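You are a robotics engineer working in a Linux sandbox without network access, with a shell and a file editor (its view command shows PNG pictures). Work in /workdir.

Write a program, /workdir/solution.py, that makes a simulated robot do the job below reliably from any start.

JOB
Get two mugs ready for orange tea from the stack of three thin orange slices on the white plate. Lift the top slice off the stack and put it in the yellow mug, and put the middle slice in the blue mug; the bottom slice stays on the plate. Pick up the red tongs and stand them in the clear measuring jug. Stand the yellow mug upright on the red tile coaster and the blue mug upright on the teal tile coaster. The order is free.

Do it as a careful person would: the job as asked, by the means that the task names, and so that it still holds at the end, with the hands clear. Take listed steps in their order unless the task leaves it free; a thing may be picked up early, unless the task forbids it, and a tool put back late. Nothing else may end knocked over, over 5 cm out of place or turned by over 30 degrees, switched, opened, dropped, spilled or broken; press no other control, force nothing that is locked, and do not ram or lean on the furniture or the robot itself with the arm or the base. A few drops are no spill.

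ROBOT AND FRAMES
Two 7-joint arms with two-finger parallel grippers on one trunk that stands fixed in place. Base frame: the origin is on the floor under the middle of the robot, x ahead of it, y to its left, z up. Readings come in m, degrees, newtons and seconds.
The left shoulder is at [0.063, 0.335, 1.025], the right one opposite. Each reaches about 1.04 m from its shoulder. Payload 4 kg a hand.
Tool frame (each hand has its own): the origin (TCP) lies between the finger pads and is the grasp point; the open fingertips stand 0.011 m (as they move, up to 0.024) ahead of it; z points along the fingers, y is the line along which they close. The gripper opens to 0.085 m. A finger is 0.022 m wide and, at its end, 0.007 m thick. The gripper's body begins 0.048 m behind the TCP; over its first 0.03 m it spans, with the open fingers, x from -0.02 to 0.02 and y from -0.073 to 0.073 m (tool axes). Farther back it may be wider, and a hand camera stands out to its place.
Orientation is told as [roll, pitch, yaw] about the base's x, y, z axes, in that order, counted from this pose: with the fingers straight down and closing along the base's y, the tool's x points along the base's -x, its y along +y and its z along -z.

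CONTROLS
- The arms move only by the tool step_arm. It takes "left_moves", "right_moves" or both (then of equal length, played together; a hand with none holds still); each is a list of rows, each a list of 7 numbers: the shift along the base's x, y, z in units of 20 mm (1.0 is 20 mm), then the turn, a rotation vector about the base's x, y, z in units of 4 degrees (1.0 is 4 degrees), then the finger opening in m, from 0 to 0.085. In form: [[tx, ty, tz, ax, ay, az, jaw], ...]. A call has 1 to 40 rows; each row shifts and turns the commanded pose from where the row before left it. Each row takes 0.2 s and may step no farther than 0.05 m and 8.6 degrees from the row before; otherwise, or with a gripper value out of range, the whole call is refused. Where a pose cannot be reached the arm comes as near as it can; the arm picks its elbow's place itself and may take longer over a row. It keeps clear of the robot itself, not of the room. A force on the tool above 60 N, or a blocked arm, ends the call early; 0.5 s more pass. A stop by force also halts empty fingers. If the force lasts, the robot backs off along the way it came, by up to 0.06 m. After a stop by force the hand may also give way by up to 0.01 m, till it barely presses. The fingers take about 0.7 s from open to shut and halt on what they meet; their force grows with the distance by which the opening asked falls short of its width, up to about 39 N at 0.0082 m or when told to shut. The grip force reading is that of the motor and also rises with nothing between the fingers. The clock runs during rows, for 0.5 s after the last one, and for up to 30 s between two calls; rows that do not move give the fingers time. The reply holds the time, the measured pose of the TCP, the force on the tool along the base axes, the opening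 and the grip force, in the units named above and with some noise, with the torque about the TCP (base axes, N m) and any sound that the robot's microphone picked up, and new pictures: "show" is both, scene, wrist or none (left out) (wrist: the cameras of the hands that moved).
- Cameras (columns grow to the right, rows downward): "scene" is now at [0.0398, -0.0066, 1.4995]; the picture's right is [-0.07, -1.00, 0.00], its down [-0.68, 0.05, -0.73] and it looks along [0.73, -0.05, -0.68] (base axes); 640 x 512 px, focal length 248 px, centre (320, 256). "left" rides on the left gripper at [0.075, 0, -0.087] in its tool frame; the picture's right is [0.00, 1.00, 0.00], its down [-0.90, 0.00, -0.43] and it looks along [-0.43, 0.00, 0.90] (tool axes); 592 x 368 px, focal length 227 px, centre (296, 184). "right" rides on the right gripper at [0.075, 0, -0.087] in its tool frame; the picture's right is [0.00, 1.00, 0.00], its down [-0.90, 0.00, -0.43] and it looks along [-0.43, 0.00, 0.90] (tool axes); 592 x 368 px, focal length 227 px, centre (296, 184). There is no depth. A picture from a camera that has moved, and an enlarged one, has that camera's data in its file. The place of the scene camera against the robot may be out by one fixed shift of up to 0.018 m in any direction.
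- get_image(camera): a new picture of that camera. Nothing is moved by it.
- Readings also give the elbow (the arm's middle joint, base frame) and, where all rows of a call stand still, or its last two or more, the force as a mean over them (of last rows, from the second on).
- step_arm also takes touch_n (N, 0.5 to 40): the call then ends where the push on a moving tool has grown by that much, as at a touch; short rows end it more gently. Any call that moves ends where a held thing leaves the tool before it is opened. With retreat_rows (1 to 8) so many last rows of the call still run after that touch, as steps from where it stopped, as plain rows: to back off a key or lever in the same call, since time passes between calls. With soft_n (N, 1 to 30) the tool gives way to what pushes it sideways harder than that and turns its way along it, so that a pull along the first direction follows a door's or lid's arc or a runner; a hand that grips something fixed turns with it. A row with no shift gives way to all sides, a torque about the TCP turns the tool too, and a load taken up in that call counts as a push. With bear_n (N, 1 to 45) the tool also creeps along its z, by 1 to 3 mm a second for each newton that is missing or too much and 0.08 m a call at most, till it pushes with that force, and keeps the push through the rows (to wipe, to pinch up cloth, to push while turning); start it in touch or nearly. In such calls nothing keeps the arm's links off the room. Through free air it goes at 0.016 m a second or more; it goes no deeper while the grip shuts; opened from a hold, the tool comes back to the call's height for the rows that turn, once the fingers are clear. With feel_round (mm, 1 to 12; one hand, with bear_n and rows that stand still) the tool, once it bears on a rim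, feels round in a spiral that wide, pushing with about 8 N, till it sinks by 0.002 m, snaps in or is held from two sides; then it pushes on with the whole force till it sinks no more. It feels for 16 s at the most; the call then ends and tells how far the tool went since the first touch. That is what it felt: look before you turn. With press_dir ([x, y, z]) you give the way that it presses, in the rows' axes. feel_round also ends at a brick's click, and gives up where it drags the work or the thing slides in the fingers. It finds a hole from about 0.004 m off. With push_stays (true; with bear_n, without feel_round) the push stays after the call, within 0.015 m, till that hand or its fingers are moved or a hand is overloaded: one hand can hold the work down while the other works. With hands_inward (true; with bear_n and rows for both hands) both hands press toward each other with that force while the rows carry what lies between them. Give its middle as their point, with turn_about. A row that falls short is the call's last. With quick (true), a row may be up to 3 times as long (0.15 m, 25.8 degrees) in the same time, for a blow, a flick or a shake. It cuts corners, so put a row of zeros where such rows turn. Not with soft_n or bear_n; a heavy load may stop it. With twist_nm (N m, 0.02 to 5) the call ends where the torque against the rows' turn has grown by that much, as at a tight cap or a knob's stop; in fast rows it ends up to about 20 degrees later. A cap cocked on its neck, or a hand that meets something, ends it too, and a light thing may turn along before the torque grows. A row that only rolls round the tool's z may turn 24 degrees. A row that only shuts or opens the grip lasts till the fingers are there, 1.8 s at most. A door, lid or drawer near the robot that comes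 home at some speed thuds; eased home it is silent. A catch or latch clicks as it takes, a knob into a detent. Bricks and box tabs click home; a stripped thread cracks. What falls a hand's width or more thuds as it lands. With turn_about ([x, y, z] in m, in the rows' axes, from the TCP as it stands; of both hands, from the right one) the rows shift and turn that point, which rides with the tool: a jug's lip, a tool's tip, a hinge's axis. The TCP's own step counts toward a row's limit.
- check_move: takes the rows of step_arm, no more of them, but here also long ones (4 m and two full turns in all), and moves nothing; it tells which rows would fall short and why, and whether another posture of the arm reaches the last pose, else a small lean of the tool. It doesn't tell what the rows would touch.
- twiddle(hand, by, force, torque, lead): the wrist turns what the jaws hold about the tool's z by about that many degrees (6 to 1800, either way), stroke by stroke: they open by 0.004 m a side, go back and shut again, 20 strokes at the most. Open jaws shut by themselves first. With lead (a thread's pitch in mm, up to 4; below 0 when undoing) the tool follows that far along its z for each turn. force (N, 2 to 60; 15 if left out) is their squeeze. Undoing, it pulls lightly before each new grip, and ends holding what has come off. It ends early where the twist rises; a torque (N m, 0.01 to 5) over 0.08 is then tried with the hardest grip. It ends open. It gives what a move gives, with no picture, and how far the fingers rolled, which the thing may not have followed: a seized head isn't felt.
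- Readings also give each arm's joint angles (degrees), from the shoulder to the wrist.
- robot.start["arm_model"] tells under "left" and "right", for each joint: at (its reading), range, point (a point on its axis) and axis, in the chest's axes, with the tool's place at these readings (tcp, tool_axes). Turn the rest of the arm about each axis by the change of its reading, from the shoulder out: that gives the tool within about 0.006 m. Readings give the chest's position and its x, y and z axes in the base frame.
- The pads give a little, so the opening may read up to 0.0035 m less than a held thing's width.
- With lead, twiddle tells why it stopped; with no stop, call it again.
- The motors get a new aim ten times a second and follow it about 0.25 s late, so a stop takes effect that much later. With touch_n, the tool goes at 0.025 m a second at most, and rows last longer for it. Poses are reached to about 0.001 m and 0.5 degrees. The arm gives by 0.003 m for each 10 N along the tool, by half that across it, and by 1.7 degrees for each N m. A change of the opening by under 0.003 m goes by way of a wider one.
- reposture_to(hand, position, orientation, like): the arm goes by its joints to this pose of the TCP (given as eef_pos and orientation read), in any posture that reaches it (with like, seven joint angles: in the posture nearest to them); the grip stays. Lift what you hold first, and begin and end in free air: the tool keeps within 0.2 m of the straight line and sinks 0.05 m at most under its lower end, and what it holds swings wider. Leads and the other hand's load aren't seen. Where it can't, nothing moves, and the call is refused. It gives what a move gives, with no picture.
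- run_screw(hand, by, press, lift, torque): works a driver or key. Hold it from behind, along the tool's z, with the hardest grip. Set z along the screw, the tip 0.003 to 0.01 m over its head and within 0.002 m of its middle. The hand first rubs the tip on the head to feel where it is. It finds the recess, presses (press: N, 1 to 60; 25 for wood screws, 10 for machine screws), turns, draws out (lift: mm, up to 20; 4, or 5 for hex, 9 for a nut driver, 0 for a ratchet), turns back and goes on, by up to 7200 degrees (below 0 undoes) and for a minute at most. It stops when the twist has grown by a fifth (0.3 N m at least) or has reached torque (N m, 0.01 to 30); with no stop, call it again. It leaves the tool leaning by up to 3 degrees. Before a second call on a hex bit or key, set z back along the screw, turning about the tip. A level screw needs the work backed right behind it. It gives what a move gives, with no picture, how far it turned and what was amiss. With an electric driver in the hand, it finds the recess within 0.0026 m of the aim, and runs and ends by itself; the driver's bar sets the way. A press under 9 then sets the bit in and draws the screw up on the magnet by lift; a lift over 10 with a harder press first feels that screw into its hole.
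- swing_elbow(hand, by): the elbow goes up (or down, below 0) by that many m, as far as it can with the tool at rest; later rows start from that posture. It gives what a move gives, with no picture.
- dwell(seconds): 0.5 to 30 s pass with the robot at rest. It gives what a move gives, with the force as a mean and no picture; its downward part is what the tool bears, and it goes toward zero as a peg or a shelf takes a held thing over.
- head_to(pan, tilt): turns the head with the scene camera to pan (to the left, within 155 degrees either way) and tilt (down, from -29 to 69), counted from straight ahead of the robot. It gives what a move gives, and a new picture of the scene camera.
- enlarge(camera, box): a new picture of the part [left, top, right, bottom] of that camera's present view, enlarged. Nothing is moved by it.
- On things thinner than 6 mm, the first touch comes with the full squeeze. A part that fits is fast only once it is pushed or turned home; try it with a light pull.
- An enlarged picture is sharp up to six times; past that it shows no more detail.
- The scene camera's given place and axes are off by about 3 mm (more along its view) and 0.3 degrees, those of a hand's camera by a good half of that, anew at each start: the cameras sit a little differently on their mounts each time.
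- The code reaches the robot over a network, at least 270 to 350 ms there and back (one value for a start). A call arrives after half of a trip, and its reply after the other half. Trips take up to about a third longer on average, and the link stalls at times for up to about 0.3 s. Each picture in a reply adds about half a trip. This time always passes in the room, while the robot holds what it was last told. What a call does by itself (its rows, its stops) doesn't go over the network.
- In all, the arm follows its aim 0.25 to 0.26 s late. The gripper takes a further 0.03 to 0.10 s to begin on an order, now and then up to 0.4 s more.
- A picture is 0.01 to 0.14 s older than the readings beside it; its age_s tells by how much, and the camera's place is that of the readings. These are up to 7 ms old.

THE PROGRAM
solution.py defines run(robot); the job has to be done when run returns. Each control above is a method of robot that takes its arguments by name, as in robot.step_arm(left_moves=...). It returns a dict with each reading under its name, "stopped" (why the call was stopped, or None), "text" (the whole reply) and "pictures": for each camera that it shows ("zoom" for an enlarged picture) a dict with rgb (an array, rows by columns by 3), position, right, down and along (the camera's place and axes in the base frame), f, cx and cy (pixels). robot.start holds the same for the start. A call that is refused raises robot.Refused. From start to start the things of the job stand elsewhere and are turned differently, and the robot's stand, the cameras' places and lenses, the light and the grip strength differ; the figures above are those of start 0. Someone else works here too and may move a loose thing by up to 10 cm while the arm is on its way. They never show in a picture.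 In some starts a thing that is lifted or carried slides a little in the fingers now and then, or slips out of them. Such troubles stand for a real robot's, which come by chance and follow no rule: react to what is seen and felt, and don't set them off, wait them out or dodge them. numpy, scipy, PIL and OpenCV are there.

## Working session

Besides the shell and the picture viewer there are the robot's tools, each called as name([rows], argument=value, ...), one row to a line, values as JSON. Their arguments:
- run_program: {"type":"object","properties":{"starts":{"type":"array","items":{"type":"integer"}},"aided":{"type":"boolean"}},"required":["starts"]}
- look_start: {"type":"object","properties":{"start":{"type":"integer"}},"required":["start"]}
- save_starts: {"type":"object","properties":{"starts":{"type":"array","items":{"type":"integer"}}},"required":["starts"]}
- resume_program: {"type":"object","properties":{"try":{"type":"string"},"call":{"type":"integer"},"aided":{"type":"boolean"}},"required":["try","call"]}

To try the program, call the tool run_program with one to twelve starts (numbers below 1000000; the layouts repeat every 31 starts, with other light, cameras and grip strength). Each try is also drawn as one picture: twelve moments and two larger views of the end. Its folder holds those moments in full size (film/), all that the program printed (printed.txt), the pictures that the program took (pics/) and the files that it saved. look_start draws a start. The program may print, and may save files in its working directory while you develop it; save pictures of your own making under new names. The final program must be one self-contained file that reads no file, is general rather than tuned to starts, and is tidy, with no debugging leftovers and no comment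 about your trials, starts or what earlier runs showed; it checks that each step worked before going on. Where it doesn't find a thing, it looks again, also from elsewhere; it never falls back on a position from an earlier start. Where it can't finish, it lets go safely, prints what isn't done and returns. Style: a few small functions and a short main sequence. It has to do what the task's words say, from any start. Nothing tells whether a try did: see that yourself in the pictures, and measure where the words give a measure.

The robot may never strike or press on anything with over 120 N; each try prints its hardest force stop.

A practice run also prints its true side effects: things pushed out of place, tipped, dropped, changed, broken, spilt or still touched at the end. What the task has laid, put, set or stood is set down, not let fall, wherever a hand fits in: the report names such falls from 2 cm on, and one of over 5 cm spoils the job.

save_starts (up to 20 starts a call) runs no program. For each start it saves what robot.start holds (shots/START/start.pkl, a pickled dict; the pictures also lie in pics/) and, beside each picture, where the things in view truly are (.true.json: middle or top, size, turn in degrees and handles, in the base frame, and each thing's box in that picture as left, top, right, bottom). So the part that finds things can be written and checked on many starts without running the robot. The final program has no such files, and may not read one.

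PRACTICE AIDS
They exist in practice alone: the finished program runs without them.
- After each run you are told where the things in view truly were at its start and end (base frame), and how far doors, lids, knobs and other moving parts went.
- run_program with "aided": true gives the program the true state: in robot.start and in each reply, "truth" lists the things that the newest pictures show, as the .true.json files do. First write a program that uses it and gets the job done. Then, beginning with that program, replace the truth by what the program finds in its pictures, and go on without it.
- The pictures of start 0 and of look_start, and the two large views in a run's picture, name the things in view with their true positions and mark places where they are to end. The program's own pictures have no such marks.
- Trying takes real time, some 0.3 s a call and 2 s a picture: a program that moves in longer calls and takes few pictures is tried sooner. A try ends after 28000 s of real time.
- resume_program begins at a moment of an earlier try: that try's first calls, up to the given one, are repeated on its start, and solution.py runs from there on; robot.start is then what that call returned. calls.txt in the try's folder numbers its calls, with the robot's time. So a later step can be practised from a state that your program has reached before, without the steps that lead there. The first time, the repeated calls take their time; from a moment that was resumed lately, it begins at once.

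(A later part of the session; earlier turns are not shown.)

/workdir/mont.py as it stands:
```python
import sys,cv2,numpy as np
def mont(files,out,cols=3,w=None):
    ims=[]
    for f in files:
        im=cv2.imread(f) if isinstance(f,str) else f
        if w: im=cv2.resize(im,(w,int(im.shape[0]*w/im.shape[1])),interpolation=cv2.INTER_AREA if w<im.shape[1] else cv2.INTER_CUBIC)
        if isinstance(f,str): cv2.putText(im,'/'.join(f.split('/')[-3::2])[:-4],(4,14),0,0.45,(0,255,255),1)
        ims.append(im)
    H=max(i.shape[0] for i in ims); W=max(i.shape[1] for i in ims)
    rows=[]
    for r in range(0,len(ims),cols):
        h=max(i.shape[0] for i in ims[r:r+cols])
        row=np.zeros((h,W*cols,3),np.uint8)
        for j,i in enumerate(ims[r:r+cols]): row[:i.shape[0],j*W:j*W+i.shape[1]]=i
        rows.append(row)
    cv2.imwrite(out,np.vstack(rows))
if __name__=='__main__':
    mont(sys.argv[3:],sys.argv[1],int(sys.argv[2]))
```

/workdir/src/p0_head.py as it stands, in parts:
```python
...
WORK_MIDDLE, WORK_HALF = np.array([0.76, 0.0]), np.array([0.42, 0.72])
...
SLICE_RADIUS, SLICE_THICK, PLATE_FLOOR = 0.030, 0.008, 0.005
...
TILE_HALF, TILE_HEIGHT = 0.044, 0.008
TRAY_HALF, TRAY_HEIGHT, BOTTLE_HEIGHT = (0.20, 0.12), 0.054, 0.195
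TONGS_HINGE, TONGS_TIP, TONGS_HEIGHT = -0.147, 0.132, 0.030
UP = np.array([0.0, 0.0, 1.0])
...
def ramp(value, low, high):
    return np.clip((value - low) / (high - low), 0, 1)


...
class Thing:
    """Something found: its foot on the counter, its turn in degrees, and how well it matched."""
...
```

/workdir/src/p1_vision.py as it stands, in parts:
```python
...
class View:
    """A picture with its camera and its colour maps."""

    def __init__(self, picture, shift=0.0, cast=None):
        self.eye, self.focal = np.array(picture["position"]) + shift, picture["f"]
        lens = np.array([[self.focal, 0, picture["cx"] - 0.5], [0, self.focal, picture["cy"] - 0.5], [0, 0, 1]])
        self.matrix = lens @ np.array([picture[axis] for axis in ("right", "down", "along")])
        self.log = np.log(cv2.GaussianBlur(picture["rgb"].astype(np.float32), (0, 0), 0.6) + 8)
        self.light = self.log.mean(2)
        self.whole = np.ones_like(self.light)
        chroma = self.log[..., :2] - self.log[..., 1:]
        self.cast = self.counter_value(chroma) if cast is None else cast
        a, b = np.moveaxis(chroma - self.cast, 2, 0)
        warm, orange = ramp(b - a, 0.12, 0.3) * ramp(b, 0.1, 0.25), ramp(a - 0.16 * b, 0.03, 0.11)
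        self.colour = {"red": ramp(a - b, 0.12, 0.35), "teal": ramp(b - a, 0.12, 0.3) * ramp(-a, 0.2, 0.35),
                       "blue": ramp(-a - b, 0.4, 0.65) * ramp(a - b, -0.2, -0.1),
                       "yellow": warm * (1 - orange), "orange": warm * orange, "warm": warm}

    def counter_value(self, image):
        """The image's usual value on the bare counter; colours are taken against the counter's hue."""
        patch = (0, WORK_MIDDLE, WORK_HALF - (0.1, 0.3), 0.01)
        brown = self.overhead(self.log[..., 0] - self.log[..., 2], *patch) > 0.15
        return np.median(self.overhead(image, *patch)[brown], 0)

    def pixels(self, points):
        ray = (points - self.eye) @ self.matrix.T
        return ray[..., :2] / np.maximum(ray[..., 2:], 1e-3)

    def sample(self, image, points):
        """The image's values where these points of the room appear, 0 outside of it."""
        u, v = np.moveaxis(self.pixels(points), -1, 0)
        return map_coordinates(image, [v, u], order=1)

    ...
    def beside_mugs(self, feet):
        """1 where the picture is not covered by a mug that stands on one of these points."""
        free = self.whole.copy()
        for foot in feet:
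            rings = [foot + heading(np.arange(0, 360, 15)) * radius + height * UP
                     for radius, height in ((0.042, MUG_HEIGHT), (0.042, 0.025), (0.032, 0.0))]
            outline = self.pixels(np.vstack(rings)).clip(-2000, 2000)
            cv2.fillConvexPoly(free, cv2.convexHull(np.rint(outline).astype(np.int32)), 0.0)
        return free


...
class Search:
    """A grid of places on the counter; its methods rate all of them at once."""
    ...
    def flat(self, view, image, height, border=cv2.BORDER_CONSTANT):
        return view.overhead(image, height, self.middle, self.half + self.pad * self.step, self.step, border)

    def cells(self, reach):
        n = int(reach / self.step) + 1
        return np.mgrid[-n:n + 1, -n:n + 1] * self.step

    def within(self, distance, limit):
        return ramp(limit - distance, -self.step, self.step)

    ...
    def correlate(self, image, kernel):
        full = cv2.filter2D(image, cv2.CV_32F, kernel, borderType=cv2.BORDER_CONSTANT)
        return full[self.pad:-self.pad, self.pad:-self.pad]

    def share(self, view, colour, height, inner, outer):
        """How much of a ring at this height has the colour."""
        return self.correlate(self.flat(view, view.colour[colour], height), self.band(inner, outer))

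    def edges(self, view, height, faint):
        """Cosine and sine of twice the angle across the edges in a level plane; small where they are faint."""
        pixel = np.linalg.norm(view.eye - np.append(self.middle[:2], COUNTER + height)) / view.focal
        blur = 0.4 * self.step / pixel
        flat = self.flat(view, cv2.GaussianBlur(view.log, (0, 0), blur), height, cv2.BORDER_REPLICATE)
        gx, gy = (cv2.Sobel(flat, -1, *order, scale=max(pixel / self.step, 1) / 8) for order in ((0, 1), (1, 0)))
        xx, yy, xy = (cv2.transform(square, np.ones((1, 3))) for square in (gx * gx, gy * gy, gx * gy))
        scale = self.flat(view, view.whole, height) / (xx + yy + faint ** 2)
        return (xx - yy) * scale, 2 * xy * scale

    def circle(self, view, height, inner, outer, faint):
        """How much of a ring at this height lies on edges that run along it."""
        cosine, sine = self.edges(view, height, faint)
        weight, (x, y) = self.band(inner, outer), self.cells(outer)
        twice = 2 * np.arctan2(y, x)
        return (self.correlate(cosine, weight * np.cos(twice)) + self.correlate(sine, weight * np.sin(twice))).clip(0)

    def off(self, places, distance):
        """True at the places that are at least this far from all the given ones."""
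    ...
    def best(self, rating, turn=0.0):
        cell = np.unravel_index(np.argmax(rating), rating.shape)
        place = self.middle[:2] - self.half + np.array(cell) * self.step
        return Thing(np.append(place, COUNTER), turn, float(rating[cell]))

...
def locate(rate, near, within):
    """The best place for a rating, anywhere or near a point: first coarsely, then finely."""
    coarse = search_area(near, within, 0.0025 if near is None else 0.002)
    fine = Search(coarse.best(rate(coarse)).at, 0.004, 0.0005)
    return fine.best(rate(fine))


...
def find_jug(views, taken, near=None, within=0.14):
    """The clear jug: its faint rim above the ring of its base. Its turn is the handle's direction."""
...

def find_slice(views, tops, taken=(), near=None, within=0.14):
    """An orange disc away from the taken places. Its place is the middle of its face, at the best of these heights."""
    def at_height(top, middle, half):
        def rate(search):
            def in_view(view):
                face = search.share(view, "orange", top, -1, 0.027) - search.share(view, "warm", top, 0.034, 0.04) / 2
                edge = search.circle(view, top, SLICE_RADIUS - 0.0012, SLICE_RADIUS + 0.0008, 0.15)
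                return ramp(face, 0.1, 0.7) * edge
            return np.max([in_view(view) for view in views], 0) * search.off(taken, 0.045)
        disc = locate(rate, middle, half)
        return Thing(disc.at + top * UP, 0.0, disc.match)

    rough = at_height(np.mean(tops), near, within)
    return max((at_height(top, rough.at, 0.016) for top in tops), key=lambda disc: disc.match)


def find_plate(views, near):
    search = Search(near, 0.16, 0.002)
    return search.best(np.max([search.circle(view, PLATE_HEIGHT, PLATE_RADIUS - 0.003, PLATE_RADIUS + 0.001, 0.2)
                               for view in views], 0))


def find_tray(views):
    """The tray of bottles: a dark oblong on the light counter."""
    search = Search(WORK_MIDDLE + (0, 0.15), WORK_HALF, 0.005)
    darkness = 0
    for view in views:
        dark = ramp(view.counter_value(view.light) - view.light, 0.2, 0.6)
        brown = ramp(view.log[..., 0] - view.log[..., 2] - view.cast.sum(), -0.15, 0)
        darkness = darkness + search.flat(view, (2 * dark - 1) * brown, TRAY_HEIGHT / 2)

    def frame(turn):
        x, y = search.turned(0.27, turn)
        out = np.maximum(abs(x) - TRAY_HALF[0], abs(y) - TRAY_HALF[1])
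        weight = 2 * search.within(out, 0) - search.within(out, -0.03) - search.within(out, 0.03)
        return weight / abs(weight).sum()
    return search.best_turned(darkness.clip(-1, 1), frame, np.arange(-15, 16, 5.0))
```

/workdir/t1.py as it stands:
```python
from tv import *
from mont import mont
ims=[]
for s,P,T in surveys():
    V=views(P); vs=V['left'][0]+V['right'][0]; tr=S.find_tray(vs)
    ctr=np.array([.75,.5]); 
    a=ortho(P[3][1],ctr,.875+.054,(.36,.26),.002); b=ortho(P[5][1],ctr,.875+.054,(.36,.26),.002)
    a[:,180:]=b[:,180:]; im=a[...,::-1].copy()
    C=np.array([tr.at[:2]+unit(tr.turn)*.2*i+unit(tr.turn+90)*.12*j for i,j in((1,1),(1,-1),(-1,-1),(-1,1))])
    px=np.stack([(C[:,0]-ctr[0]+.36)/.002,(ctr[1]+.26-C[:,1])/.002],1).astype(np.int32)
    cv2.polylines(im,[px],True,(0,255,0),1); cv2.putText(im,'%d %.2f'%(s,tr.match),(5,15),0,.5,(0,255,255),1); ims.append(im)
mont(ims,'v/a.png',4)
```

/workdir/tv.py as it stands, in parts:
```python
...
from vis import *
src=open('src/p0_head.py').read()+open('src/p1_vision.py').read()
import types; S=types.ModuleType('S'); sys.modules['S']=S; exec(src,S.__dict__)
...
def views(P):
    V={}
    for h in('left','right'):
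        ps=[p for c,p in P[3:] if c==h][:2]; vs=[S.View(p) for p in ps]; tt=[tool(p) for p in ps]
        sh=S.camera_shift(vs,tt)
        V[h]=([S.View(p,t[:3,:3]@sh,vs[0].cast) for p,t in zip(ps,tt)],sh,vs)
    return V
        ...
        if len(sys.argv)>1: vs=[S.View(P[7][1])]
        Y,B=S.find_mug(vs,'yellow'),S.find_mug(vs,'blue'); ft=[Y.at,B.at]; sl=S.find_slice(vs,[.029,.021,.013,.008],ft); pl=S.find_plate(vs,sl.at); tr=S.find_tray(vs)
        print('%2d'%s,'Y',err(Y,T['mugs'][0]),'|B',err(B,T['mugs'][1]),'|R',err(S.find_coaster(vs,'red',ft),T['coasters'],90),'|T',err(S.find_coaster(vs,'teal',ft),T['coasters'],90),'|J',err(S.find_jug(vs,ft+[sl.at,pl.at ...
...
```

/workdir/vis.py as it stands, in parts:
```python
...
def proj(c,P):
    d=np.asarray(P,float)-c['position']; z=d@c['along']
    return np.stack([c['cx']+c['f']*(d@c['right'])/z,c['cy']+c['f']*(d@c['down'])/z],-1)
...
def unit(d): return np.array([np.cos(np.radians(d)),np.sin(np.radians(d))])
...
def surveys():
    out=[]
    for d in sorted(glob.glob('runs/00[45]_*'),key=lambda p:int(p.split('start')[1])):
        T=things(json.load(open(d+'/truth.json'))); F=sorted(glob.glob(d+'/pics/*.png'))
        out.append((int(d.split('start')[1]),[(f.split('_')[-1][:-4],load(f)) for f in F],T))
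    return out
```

View /workdir/v/a.png

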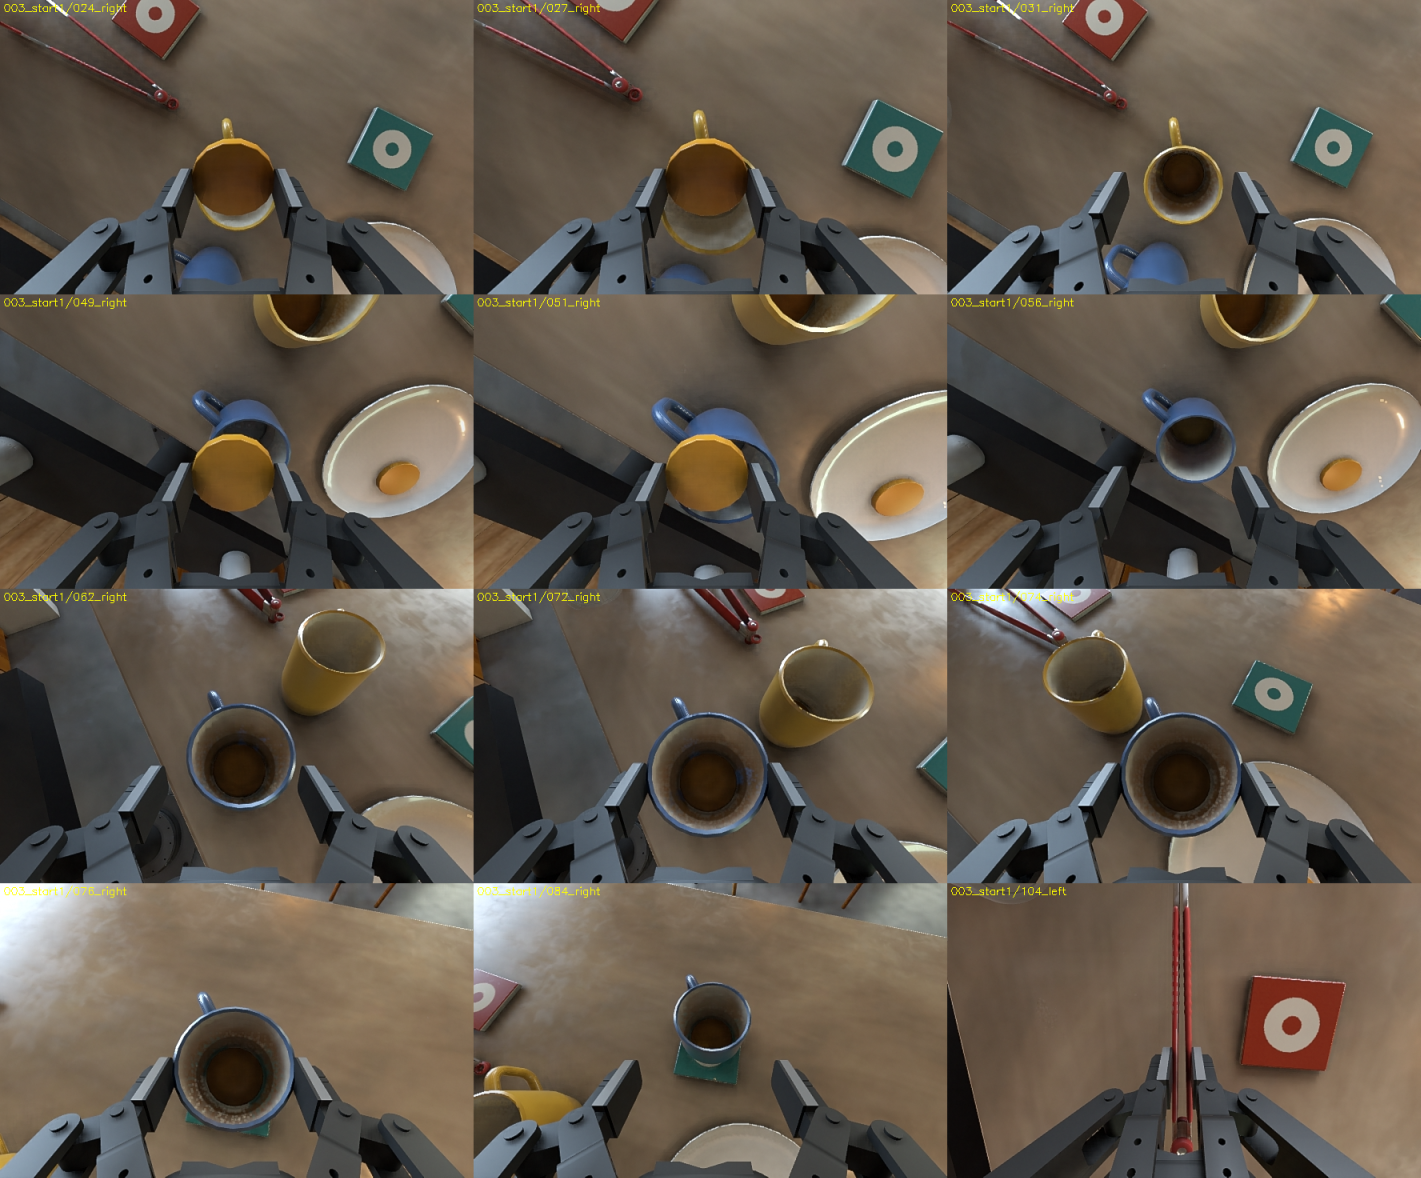

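```bash
cd /workdir && cp src/p1_vision.py src/p1_vision_old.py && python3 - <<'E'
import re
s=open('src/p1_vision.py').read()
s=s.replace('''    """A picture with its camera and its colour maps."""

    def __init__(self, picture, shift=0.0, cast=None):
        self.eye, self.focal = np.array(picture["position"]) + shift, picture["f"]
        lens = np.array([[self.focal, 0, picture["cx"] - 0.5], [0, self.focal, picture["cy"] - 0.5], [0, 0, 1]])
        self.matrix = lens @ np.array([picture[axis] for axis in ("right", "down", "along")])
        self.log = np.log(cv2.GaussianBlur(picture["rgb"].astype(np.float32), (0, 0), 0.6) + 8)
        self.light = self.log.mean(2)
        self.whole = np.ones_like(self.light)
''','''    """A picture of a hand camera with its colour maps. `free` is 1 where the hand does not cover it."""

    def __init__(self, picture, jaw, shift=0.0, cast=None):
        self.eye, self.focal = np.array(picture["position"]) + shift, picture["f"]
        lens = np.array([[self.focal, 0, picture["cx"] - 0.5], [0, self.focal, picture["cy"] - 0.5], [0, 0, 1]])
        self.matrix = lens @ np.array([picture[axis] for axis in ("right", "down", "along")])
        self.log = np.log(cv2.GaussianBlur(picture["rgb"].astype(np.float32), (0, 0), 0.6) + 8)
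        self.light = self.log.mean(2)
        self.free = np.ones_like(self.light)
        finger = np.array([(-0.4, 1.2), (-0.4, 0.56), (-0.02, 0.56), (-0.02, 0.06), (0.13, 0.06), (0.33, 0.3),
                           (0.62, 0.38), (1.7, 1.2)]) + (4 * jaw, 0)
        for side in (1, -1):
            cv2.fillPoly(self.free, [np.rint(finger * (side, 1) * self.focal + lens[:2, 2]).astype(np.int32)], 0.0)
''')
s=s.replace('''        """1 where the picture is not covered by a mug that stands on one of these points."""
        free = self.whole.copy()''','''        """1 where the picture is covered neither by the hand nor by a mug that stands on one of these points."""
        free = self.free.copy()''')
s=s.replace("view.whole","view.free")
i=s.index("def find_slice"); j=s.index("def find_plate")
s=s[:i]+'''def find_slice(views, top, taken=(), near=None, within=0.14):
    """An orange disc at about this height, away from the taken places. Its place is the middle of its face."""
    def rate(search):
        def in_view(view):
            face = search.share(view, "orange", top, -1, 0.027) - search.share(view, "warm", top, 0.034, 0.04) / 2
            edge = search.circle(view, top, SLICE_RADIUS - 0.0012, SLICE_RADIUS + 0.0008, 0.15)
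            return ramp(face, 0.1, 0.7) * edge
        return np.max([in_view(view) for view in views], 0) * search.off(taken, 0.045)

    disc = locate(rate, near, within)
    return Thing(disc.at + top * UP, 0.0, disc.match)


'''+s[j:]
i=s.index("def find_tray")
s=s[:i]+'''def find_tray(views):
    """The tray of bottles: a dark brown oblong that lies square on the lighter counter."""
    search, darkness = Search(WORK_MIDDLE + (0, 0.2), WORK_HALF, 0.005), 0
    for view in views:
        dark = ramp(view.counter_value(view.light) - view.light, 0.2, 0.6)
        brown = ramp(view.log[..., 0] - view.log[..., 2] - view.cast.sum(), -0.15, 0)
        darkness = darkness + search.flat(view, (2 * dark * brown - 1) * view.free, TRAY_HEIGHT / 2)
    x, y = search.cells(0.24)
    out = np.maximum(abs(x) - TRAY_HALF[0], abs(y) - TRAY_HALF[1])
    frame = 2 * search.within(out, 0) - search.within(out, -0.03) - search.within(out, 0.03)
    return search.best(search.correlate(darkness.clip(-1, 1), frame / abs(frame).sum()))
'''
open('src/p1_vision.py','w').write(s)
h=open('src/p0_head.py').read()
h=h.replace("(0.20, 0.12), 0.054, 0.195","(0.195, 0.105), 0.06, 0.195")
open('src/p0_head.py','w').write(h)
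t=open('tv.py').read()
t=t.replace("S.View(p) for","S.View(p,.085) for").replace("S.View(p,t[:3,:3]@sh","S.View(p,.085,t[:3,:3]@sh").replace("[.029,.021,.013,.008]",".029").replace("[.01],",".01,")
open('tv.py','w').write(t)
t=open('t1.py').read()
t=t.replace("*.2*i","*.195*i").replace("*.12*j","*.105*j")
open('t1.py','w').write(t)
E
(python3 t1.py &) ; python3 tv.py | cut -c1-175; sleep 5
```

```text
 0 Y  -2 -0  -1 0.73 |B  -2  0   7 0.65 |R   1  1   0 0.96 |T   1  0  -0 0.93 |J  -3 -1   0 0.61 |t   4  5   1 0.98 |s   1 -1 0.69 29 0.06 |p   2  2 0.72 |tr   0-35   0 0.32 8
 2 Y  -3  0  -4 0.68 |B   2 -2   4 0.74 |R   0  0  -0 0.97 |T   1  0   0 0.95 |J 262-285  12 0.41 |t   2 -2  -1 0.96 |s   2 -0 0.78 29 0.02 |p  -1  2 0.64 |tr 595630   0 0.26 
 3 Y  -2 -1   0 0.74 |B  -1 -1  -4 0.78 |R  -2  0   0 0.95 |T  -1  1  -0 0.94 |J  -1 -5   3 0.40 |t  -7  1  -0 0.96 |s  -3 -1 0.71 29 0.02 |p  -2  1 0.71 |tr 575570   0 0.33 7
 4 Y  -0 -1   1 0.79 |B  -0 -1  -6 0.81 |R   0  0  -0 0.97 |T  -1  0   2 0.95 |J  -0  1   0 0.61 |t   6 -0  -0 0.97 |s  -1 -0 0.63 29 0.15 |p  -1  2 0.62 |tr  15 20   0 0.41 7
 5 Y  -1 -3   1 0.70 |B  -0 -0  -3 0.72 |R  -1 -2  -0 0.96 |T  -1 -1   0 0.93 |J  -2 -1 117 0.59 |t   2 -6   0 0.96 |s  -1  2 0.73 29 0.01 |p  -0  4 0.64 |tr 470555   0 0.35 7
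 6 Y  -1 -1   2 0.73 |B  -0 -0   0 0.73 |R   1  2  -0 0.94 |T   1  1  -0 0.90 |J  -0 -0 -79 0.72 |t   2 -1   0 0.91 |s   0  1 0.64 29 0.17 |p   1  3 0.66 |tr  10 25   0 0.33 8
 7 Y  -2  2  -2 0.71 |B   2 -1-129 0.71 |R   0  1   0 0.94 |T   0  1   0 0.94 |J  -2 -0 118 0.48 |t  -1 -2  -0 0.98 |s  -3  1 0.68 29 0.05 |p  -2  3 0.69 |tr 595640   0 0.32 8
 8 Y   2 -1  -2 0.79 |B   1 -0   2 0.63 |R  -1  0  -0 0.96 |T  -1  0   0 0.95 |J  -2 -2  48 0.60 |t   3 -1  -0 0.95 |s  -1 -1 0.70 29 0.16 |p   2 -1 0.58 |tr  10 20   0 0.29 7
 9 Y  -1  0   0 0.77 |B   2 -2   1 0.70 |R   0  1  -0 0.95 |T   0  1   0 0.92 |J 320-328 117 0.32 |t  -0  5   0 0.89 |s  -0  1 0.74 29 0.03 |p   1  5 0.77 |tr 595640   0 0.30 
10 Y  -3 -1   3 0.72 |B  -2 -1  -2 0.67 |R  -1 -1  -1 0.95 |T  -1  0  -0 0.90 |J  -2 -0   2 0.65 |t   2  0   0 0.96 |s  -2 -1 0.70 29 0.10 |p  -1  1 0.72 |tr  15 20   0 0.38 7
11 Y   1 -3  -1 0.76 |B   2 -3   0 0.76 |R   0  0   1 0.95 |T   0 -0  -0 0.94 |J  -0 -2 -94 0.54 |t  -2  3   0 0.88 |s  -2  1 0.70 29 0.24 |p  -1  3 0.71 |tr  15 25   0 0.33 7
12 Y  -2  2   5 0.73 |B  -3 -1  -6 0.73 |R  -3  1   0 0.94 |T  -3  1   1 0.91 |J 289-485 149 0.37 |t   3  4   0 0.93 |s  -5  4 0.69 29 0.19 |p  -2  2 0.65 |tr  10 25   0 0.33 
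13 Y  -2  1   3 0.71 |B   3  1-151 0.66 |R   0  1   0 0.97 |T   1  1   0 0.96 |J   1  0   0 0.64 |t   3  1  -1 0.98 |s  -2  1 0.69 29 0.08 |p  -1  3 0.58 |tr  10 25   0 0.39 8
14 Y  -2 -1   0 0.73 |B  -1 -1  -1 0.75 |R  -1  1  -1 0.96 |T  -2  1   0 0.91 |J  -2 -1   2 0.62 |t   4 -0   0 0.95 |s  -2  1 0.65 29 0.10 |p  -4  3 0.69 |tr   0-30   0 0.35 8
15 Y   1 -2  -1 0.71 |B   1  0  -1 0.74 |R   1  1  -1 0.94 |T   1  0   1 0.91 |J  -0 -1  -1 0.42 |t  -2  3  -0 0.97 |s  -4  2 0.73 29 0.03 |p  -1  0 0.68 |tr 790695   0 0.26 7
17 Y  -2 -2  -7 0.79 |B  -1 -0   4 0.75 |R   0  0   0 0.96 |T  -1  0   0 0.94 |J  -1 -1  -4 0.62 |t   4  0   1 0.94 |s  -1  1 0.70 29 0.24 |p  -0  3 0.71 |tr  10 25   0 0.35 8
[ 0.0859375 -0.2578125  0.09375  ] [1.35007143 1.14134716 1.84427958]
```

View /workdir/v/a.png

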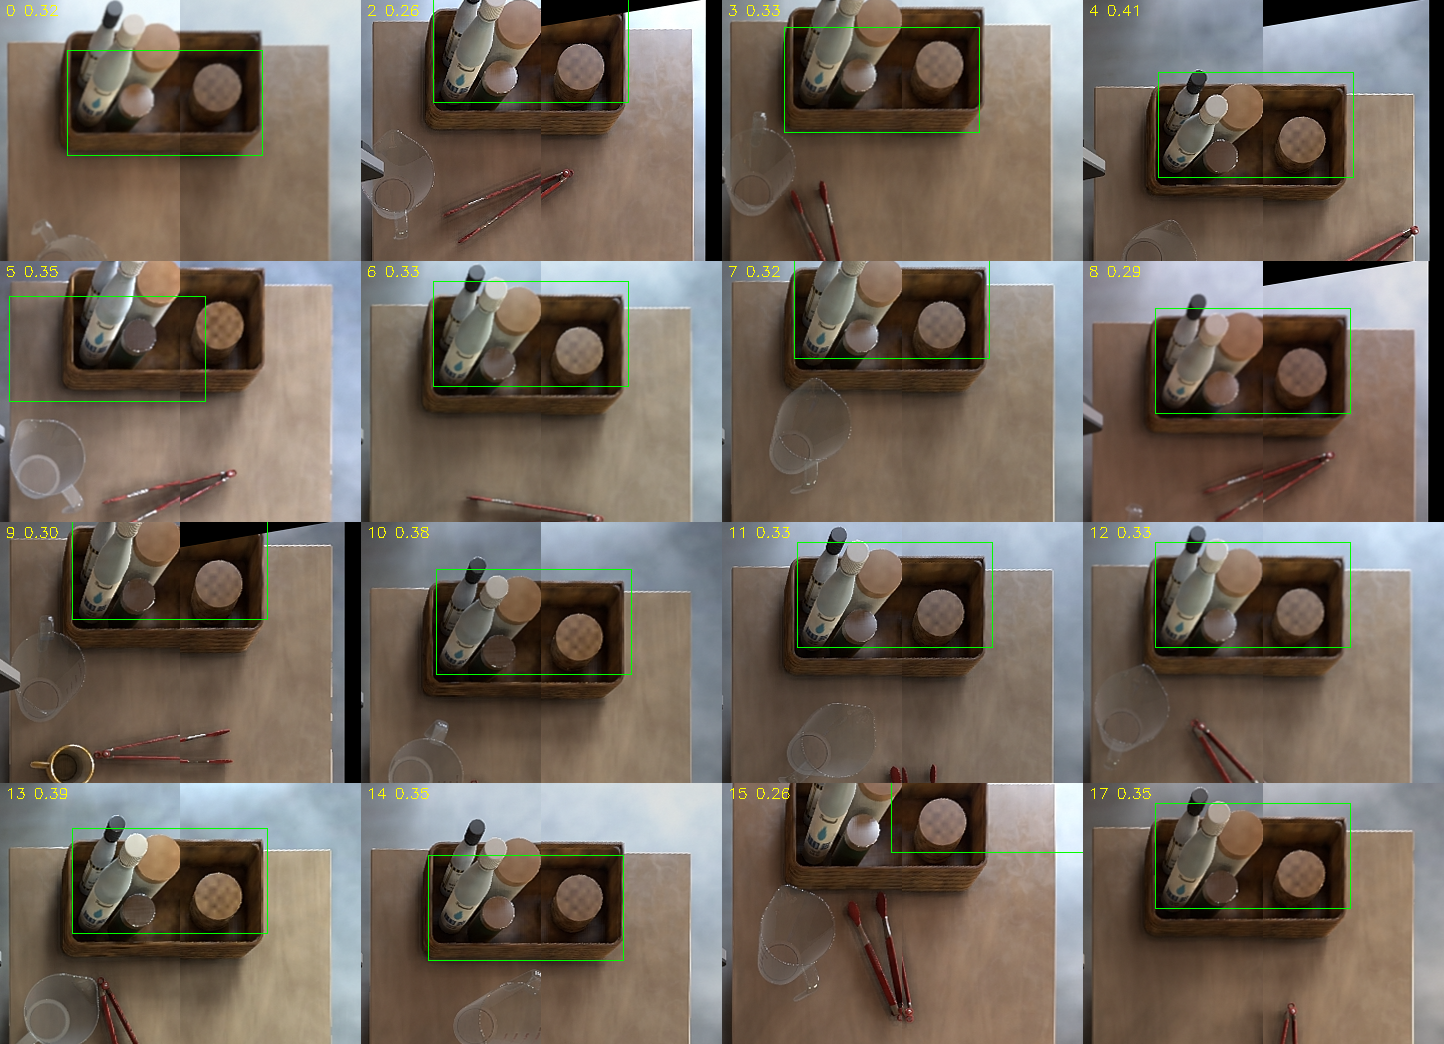

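```bash
cd /workdir && cat > t2.py <<'E'
from tv import *
from mont import mont
from scipy.ndimage import map_coordinates
ims=[]
for s,P,T in surveys():
    if s in (0,5,6,8,10,13,14,17):
        c=P[3][1]; j,y=T['jug']; r=[]
        # vertical plane through the handle
        a=np.arange(-.09,.13,.0007); z=np.arange(.17,-.01,-.0007); A,Z=np.meshgrid(a,z)
        for k in (3,4,7):
            c=P[k][1]
            Pn=np.stack([j[0]+A*unit(y)[0],j[1]+A*unit(y)[1],Z+.875],-1); uv=(proj(c,Pn)-.5).astype(np.float32)
            im=cv2.remap(c['rgb'],uv[...,0],uv[...,1],cv2.INTER_CUBIC)[...,::-1].copy()
            for x in (0,.05,.1):
                for h in (0,.05,.1,.15): cv2.circle(im,(int((x+.09)/.0007),int((.17-h)/.0007)),1,(0,255,0),-1)
            if k!=4: ims.append(im)
mont(ims,'v/a.png',4)
E
python3 t2.py
```

```text
(no output)
```

View /workdir/v/a.png

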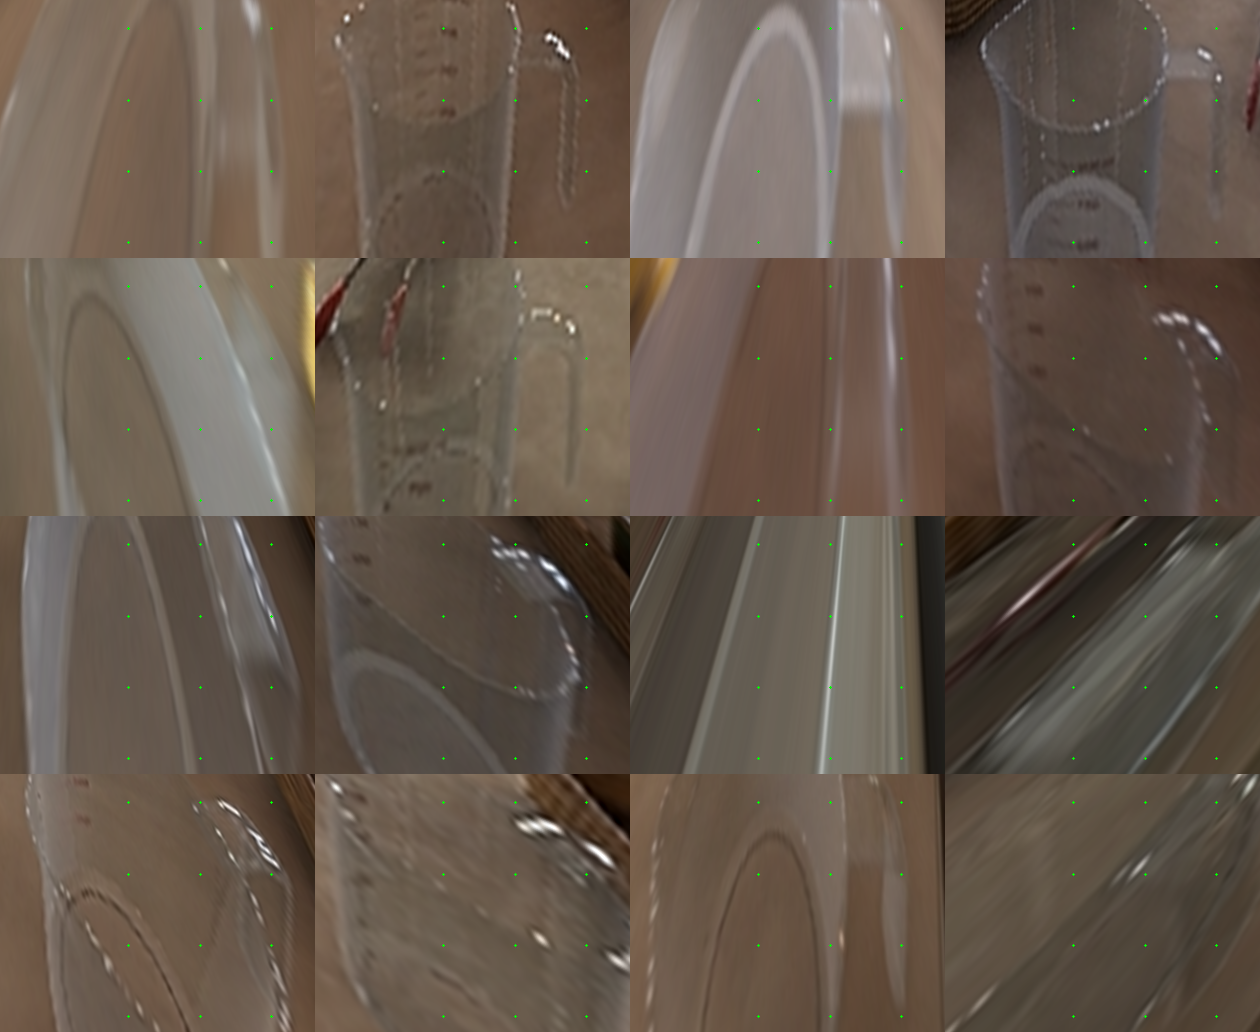

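```bash
cd /workdir && cat > t2.py <<'E'
from tv import *
import pickle,os
from scipy.ndimage import map_coordinates
from itertools import product
D=[]
for s,P,T in surveys():
    V=views(P); vs=V['left'][0]+V['right'][0]
    jug=S.find_jug(vs,[],np.append(T['jug'][0],.875),.02); D.append((s,vs,jug,T))
def tensor(view,faint):
    gx,gy=(cv2.Sobel(view.log,-1,*o,scale=1/8) for o in ((1,0),(0,1)))
    xx,yy,xy=(q.sum(2) for q in (gx*gx,gy*gy,gx*gy)); sc=view.free/(xx+yy+faint**2)
    return (xx-yy)*sc,2*xy*sc
turns=np.arange(-180,180,3.); R=S.Rotation.from_euler('z',turns[:,None],degrees=True).as_matrix()
def vote(vs,jug,a,b,faint):
    v=0
    for view in vs:
        c,s_=tensor(view,faint)
        for side in(1,-1):
            pts=jug.at+np.einsum('tij,nj->tni',R,np.linspace(a,b,12)*(1,side,1))
            d=np.diff(view.pixels(pts[:,[0,-1]]),axis=1); tw=2*np.arctan2(d[...,1],d[...,0])
            v=v-(view.sample(c,pts)*np.cos(tw)+view.sample(s_,pts)*np.sin(tw)).mean(1)
    return v
L={'bar':((.064,.009,.126),(.086,.009,.126)),'bar8':((.064,.007,.126),(.086,.007,.126)),'bar11':((.064,.011,.126),(.086,.011,.126)),'down':((.091,.008,.115),(.089,.008,.03)),'end':((.092,0,.115),(.092,.008,.115)),'spout':((-.05,.030,.145),(-.068,.008,.145)),'spout2':((-.054,.026,.145),(-.070,.006,.145)),'arc':((-.0585,.004,.145),(-.055,.02,.145))}
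for faint in (.02,.04):
  out={k:[] for k in L}; 
  for s,vs,jug,T in D:
    k0=int(round((T['jug'][1]+180)/3))
    for k,(a,b) in L.items(): out[k].append(np.roll(vote(vs,jug,a,b,faint),60-k0))
  out={k:np.array(v) for k,v in out.items()}
  for k,v in out.items(): print(faint,k,'at truth %.2f mean %.2f sd %.2f'%(v[:,59:62].mean(),v.mean(),v.std(1).mean()),(v.argmax(1)-60)*3)
  for w in ((1,1,1,1,1),(1,0,1,1,1),(1,1,0,1,1),(2,1,1,1,1),(1,1,1,1,0)):
    v=w[0]*out['bar']+w[1]*out['down']+w[2]*out['end']+w[3]*out['spout']-w[4]*out['arc']; v=v+np.roll(v,1,1)+np.roll(v,-1,1)
    o=v.copy(); o[:,54:67]=-9
    print(w,(v.argmax(1)-60)*3,np.round(v[:,57:64].max(1)-o.max(1),1))
E
python3 t2.py
```

```text
0.02 bar at truth 0.43 mean -0.22 sd 0.45 [  -6    0  132    3    3    9    3   -3    3    0   30 -150   51 -138
    9   63]
0.02 bar8 at truth 0.37 mean -0.23 sd 0.45 [  -6  -48  132    3    0   -9    3   12   -3   45   39 -153   36 -180
    6   63]
0.02 bar11 at truth 0.45 mean -0.21 sd 0.45 [  -3  -54 -144    3    3    9 -138    0    0    0   30    3    0   -3
    6   21]
0.02 down at truth 0.89 mean 0.13 sd 0.48 [171   0 159 144   3   3   3 168  -3  99   0 -21  -3   6   0  -3]
0.02 end at truth 0.21 mean 0.03 sd 0.60 [-177  129  -27 -174   21  -84 -180  -72  156  123 -135  177  159  -48
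  156  129]
0.02 spout at truth 1.34 mean 0.71 sd 0.40 [   6  156   12 -138  117  -81    0   48    6    3  -93 -180    0    3
    3    0]
0.02 spout2 at truth 1.32 mean 0.49 sd 0.41 [   0  159    3    3  117  -81    0   45    6    3  -93 -180    0    3
    3    0]
0.02 arc at truth 0.30 mean 1.37 sd 0.73 [  57  114    3  -81   72  -81   63   51 -144  108 -141 -123 -144   57
   57  -48]
(1, 1, 1, 1, 1) [   0    0 -138    0    3   63    0    0    0    3    0  177  -12   -3
    6    0] [ 8.4  3.8 -3.3 11.5  4.1 -1.1  8.2  4.4  5.7  1.7  5.6 -2.   1.7  4.8
  4.8 15.1]
(1, 0, 1, 1, 1) [  -3    0 -138    0   21   60    0    0    0    0    0 -180  -15   -3
    6    0] [ 7.   4.6 -3.9  9.7 -0.5 -1.6  2.5  5.1  3.8  2.4  1.2 -2.5  1.6  4.9
  3.  10.9]
(1, 1, 0, 1, 1) [  -3    0 -156    0    3    6    0    0    0    3    3   15    0    0
    6    0] [ 5.3  3.9 -2.5 10.1  7.9  2.4  8.2  4.6  6.   9.4  5.  -0.4  5.6  4.6
  5.2 11.7]
(2, 1, 1, 1, 1) [  -3    0 -138    0    3    6    0    0    0    3    3   78  -12   -3
    6    0] [10.2  6.3 -2.6 14.4  7.4  1.   9.1  6.   8.3  3.9  6.3 -0.5  3.   5.1
  6.  12.8]
(1, 1, 1, 1, 0) [  0   0   0   0   3 -81   0   0   0 126   0 177 -12  -3   6   0] [ 5.3  2.2  1.   5.6  2.3 -5.7  6.1  3.6  4.4 -6.3  3.7 -2.  -2.1  1.6
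  5.  11.4]
0.04 bar at truth 0.34 mean -0.18 sd 0.33 [-6  0  3  3  3  9  3 -3 -3  0 30  0  0 -6  9 18]
0.04 bar8 at truth 0.28 mean -0.19 sd 0.33 [  -6  -48  132    3    0  177    3  -15   -3    3   42 -153   36    0
    6   18]
0.04 bar11 at truth 0.35 mean -0.17 sd 0.33 [  -3    3    0    3    3  105 -138    0    0    0    3    3    0   -3
    6   21]
0.04 down at truth 0.66 mean 0.08 sd 0.34 [171   0 159 -15   3   0   3 168  -3  99   0 -21 -63   6   0  -3]
0.04 end at truth 0.17 mean 0.03 sd 0.44 [-177  147  -30 -174   21   42 -180  -72  -30  126    0  177  159  132
  156  129]
0.04 spout at truth 1.16 mean 0.59 sd 0.33 [  -3  156   12    0  117  -81    0 -132    9    3  -93 -171    0    3
    3    0]
0.04 spout2 at truth 1.15 mean 0.39 sd 0.34 [   0  159    9    3  117  -81    0 -132    6    3  -93 -177    0    3
    3    0]
0.04 arc at truth 0.24 mean 1.19 sd 0.65 [ -90  114    3  -57   72  -81   63   45 -144  108 -141 -123 -144   51
   57  -48]
(1, 1, 1, 1, 1) [   0    0 -138    0    3   63    0    0    0    3    0  177  -15    0
    6    0] [ 7.3  3.8 -3.7  9.1  3.1 -0.6  7.3  3.8  4.2  1.2  4.7 -2.3  2.   4.6
  4.5 12.9]
(1, 0, 1, 1, 1) [   0    0 -138    0  -12   60    3    0    0    0    0 -180  -15   -3
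    6    0] [ 5.7  4.  -4.   8.4 -0.1 -1.5  2.3  4.5  2.7  1.8  0.9 -2.6  2.8  4.5
  3.2  9.4]
(1, 1, 0, 1, 1) [  -3    0 -156    0    3    6    0    0    0    3    3   15    0    3
    6    0] [ 4.6  3.5 -2.5  7.7  5.6  1.5  7.3  3.1  5.1  8.1  4.7  0.1  5.7  5.4
  4.3 11.2]
(2, 1, 1, 1, 1) [  -3    0 -138    0    3    6    0    0    0    0    3   78  -12   -3
    6    0] [ 8.4  5.6 -3.4 11.7  5.6  0.3  9.3  5.2  6.4  2.8  5.  -1.2  4.7  4.6
  5.6 11.4]
(1, 1, 1, 1, 0) [  0   0  15   0   3 -81   0   0   0 126   0 177 -15   0   6   0] [ 5.4  2.1  0.2  5.3  1.2 -2.8  6.8  3.   3.1 -6.3  2.8 -2.5 -1.9  2.4
  3.9  9.9]
```

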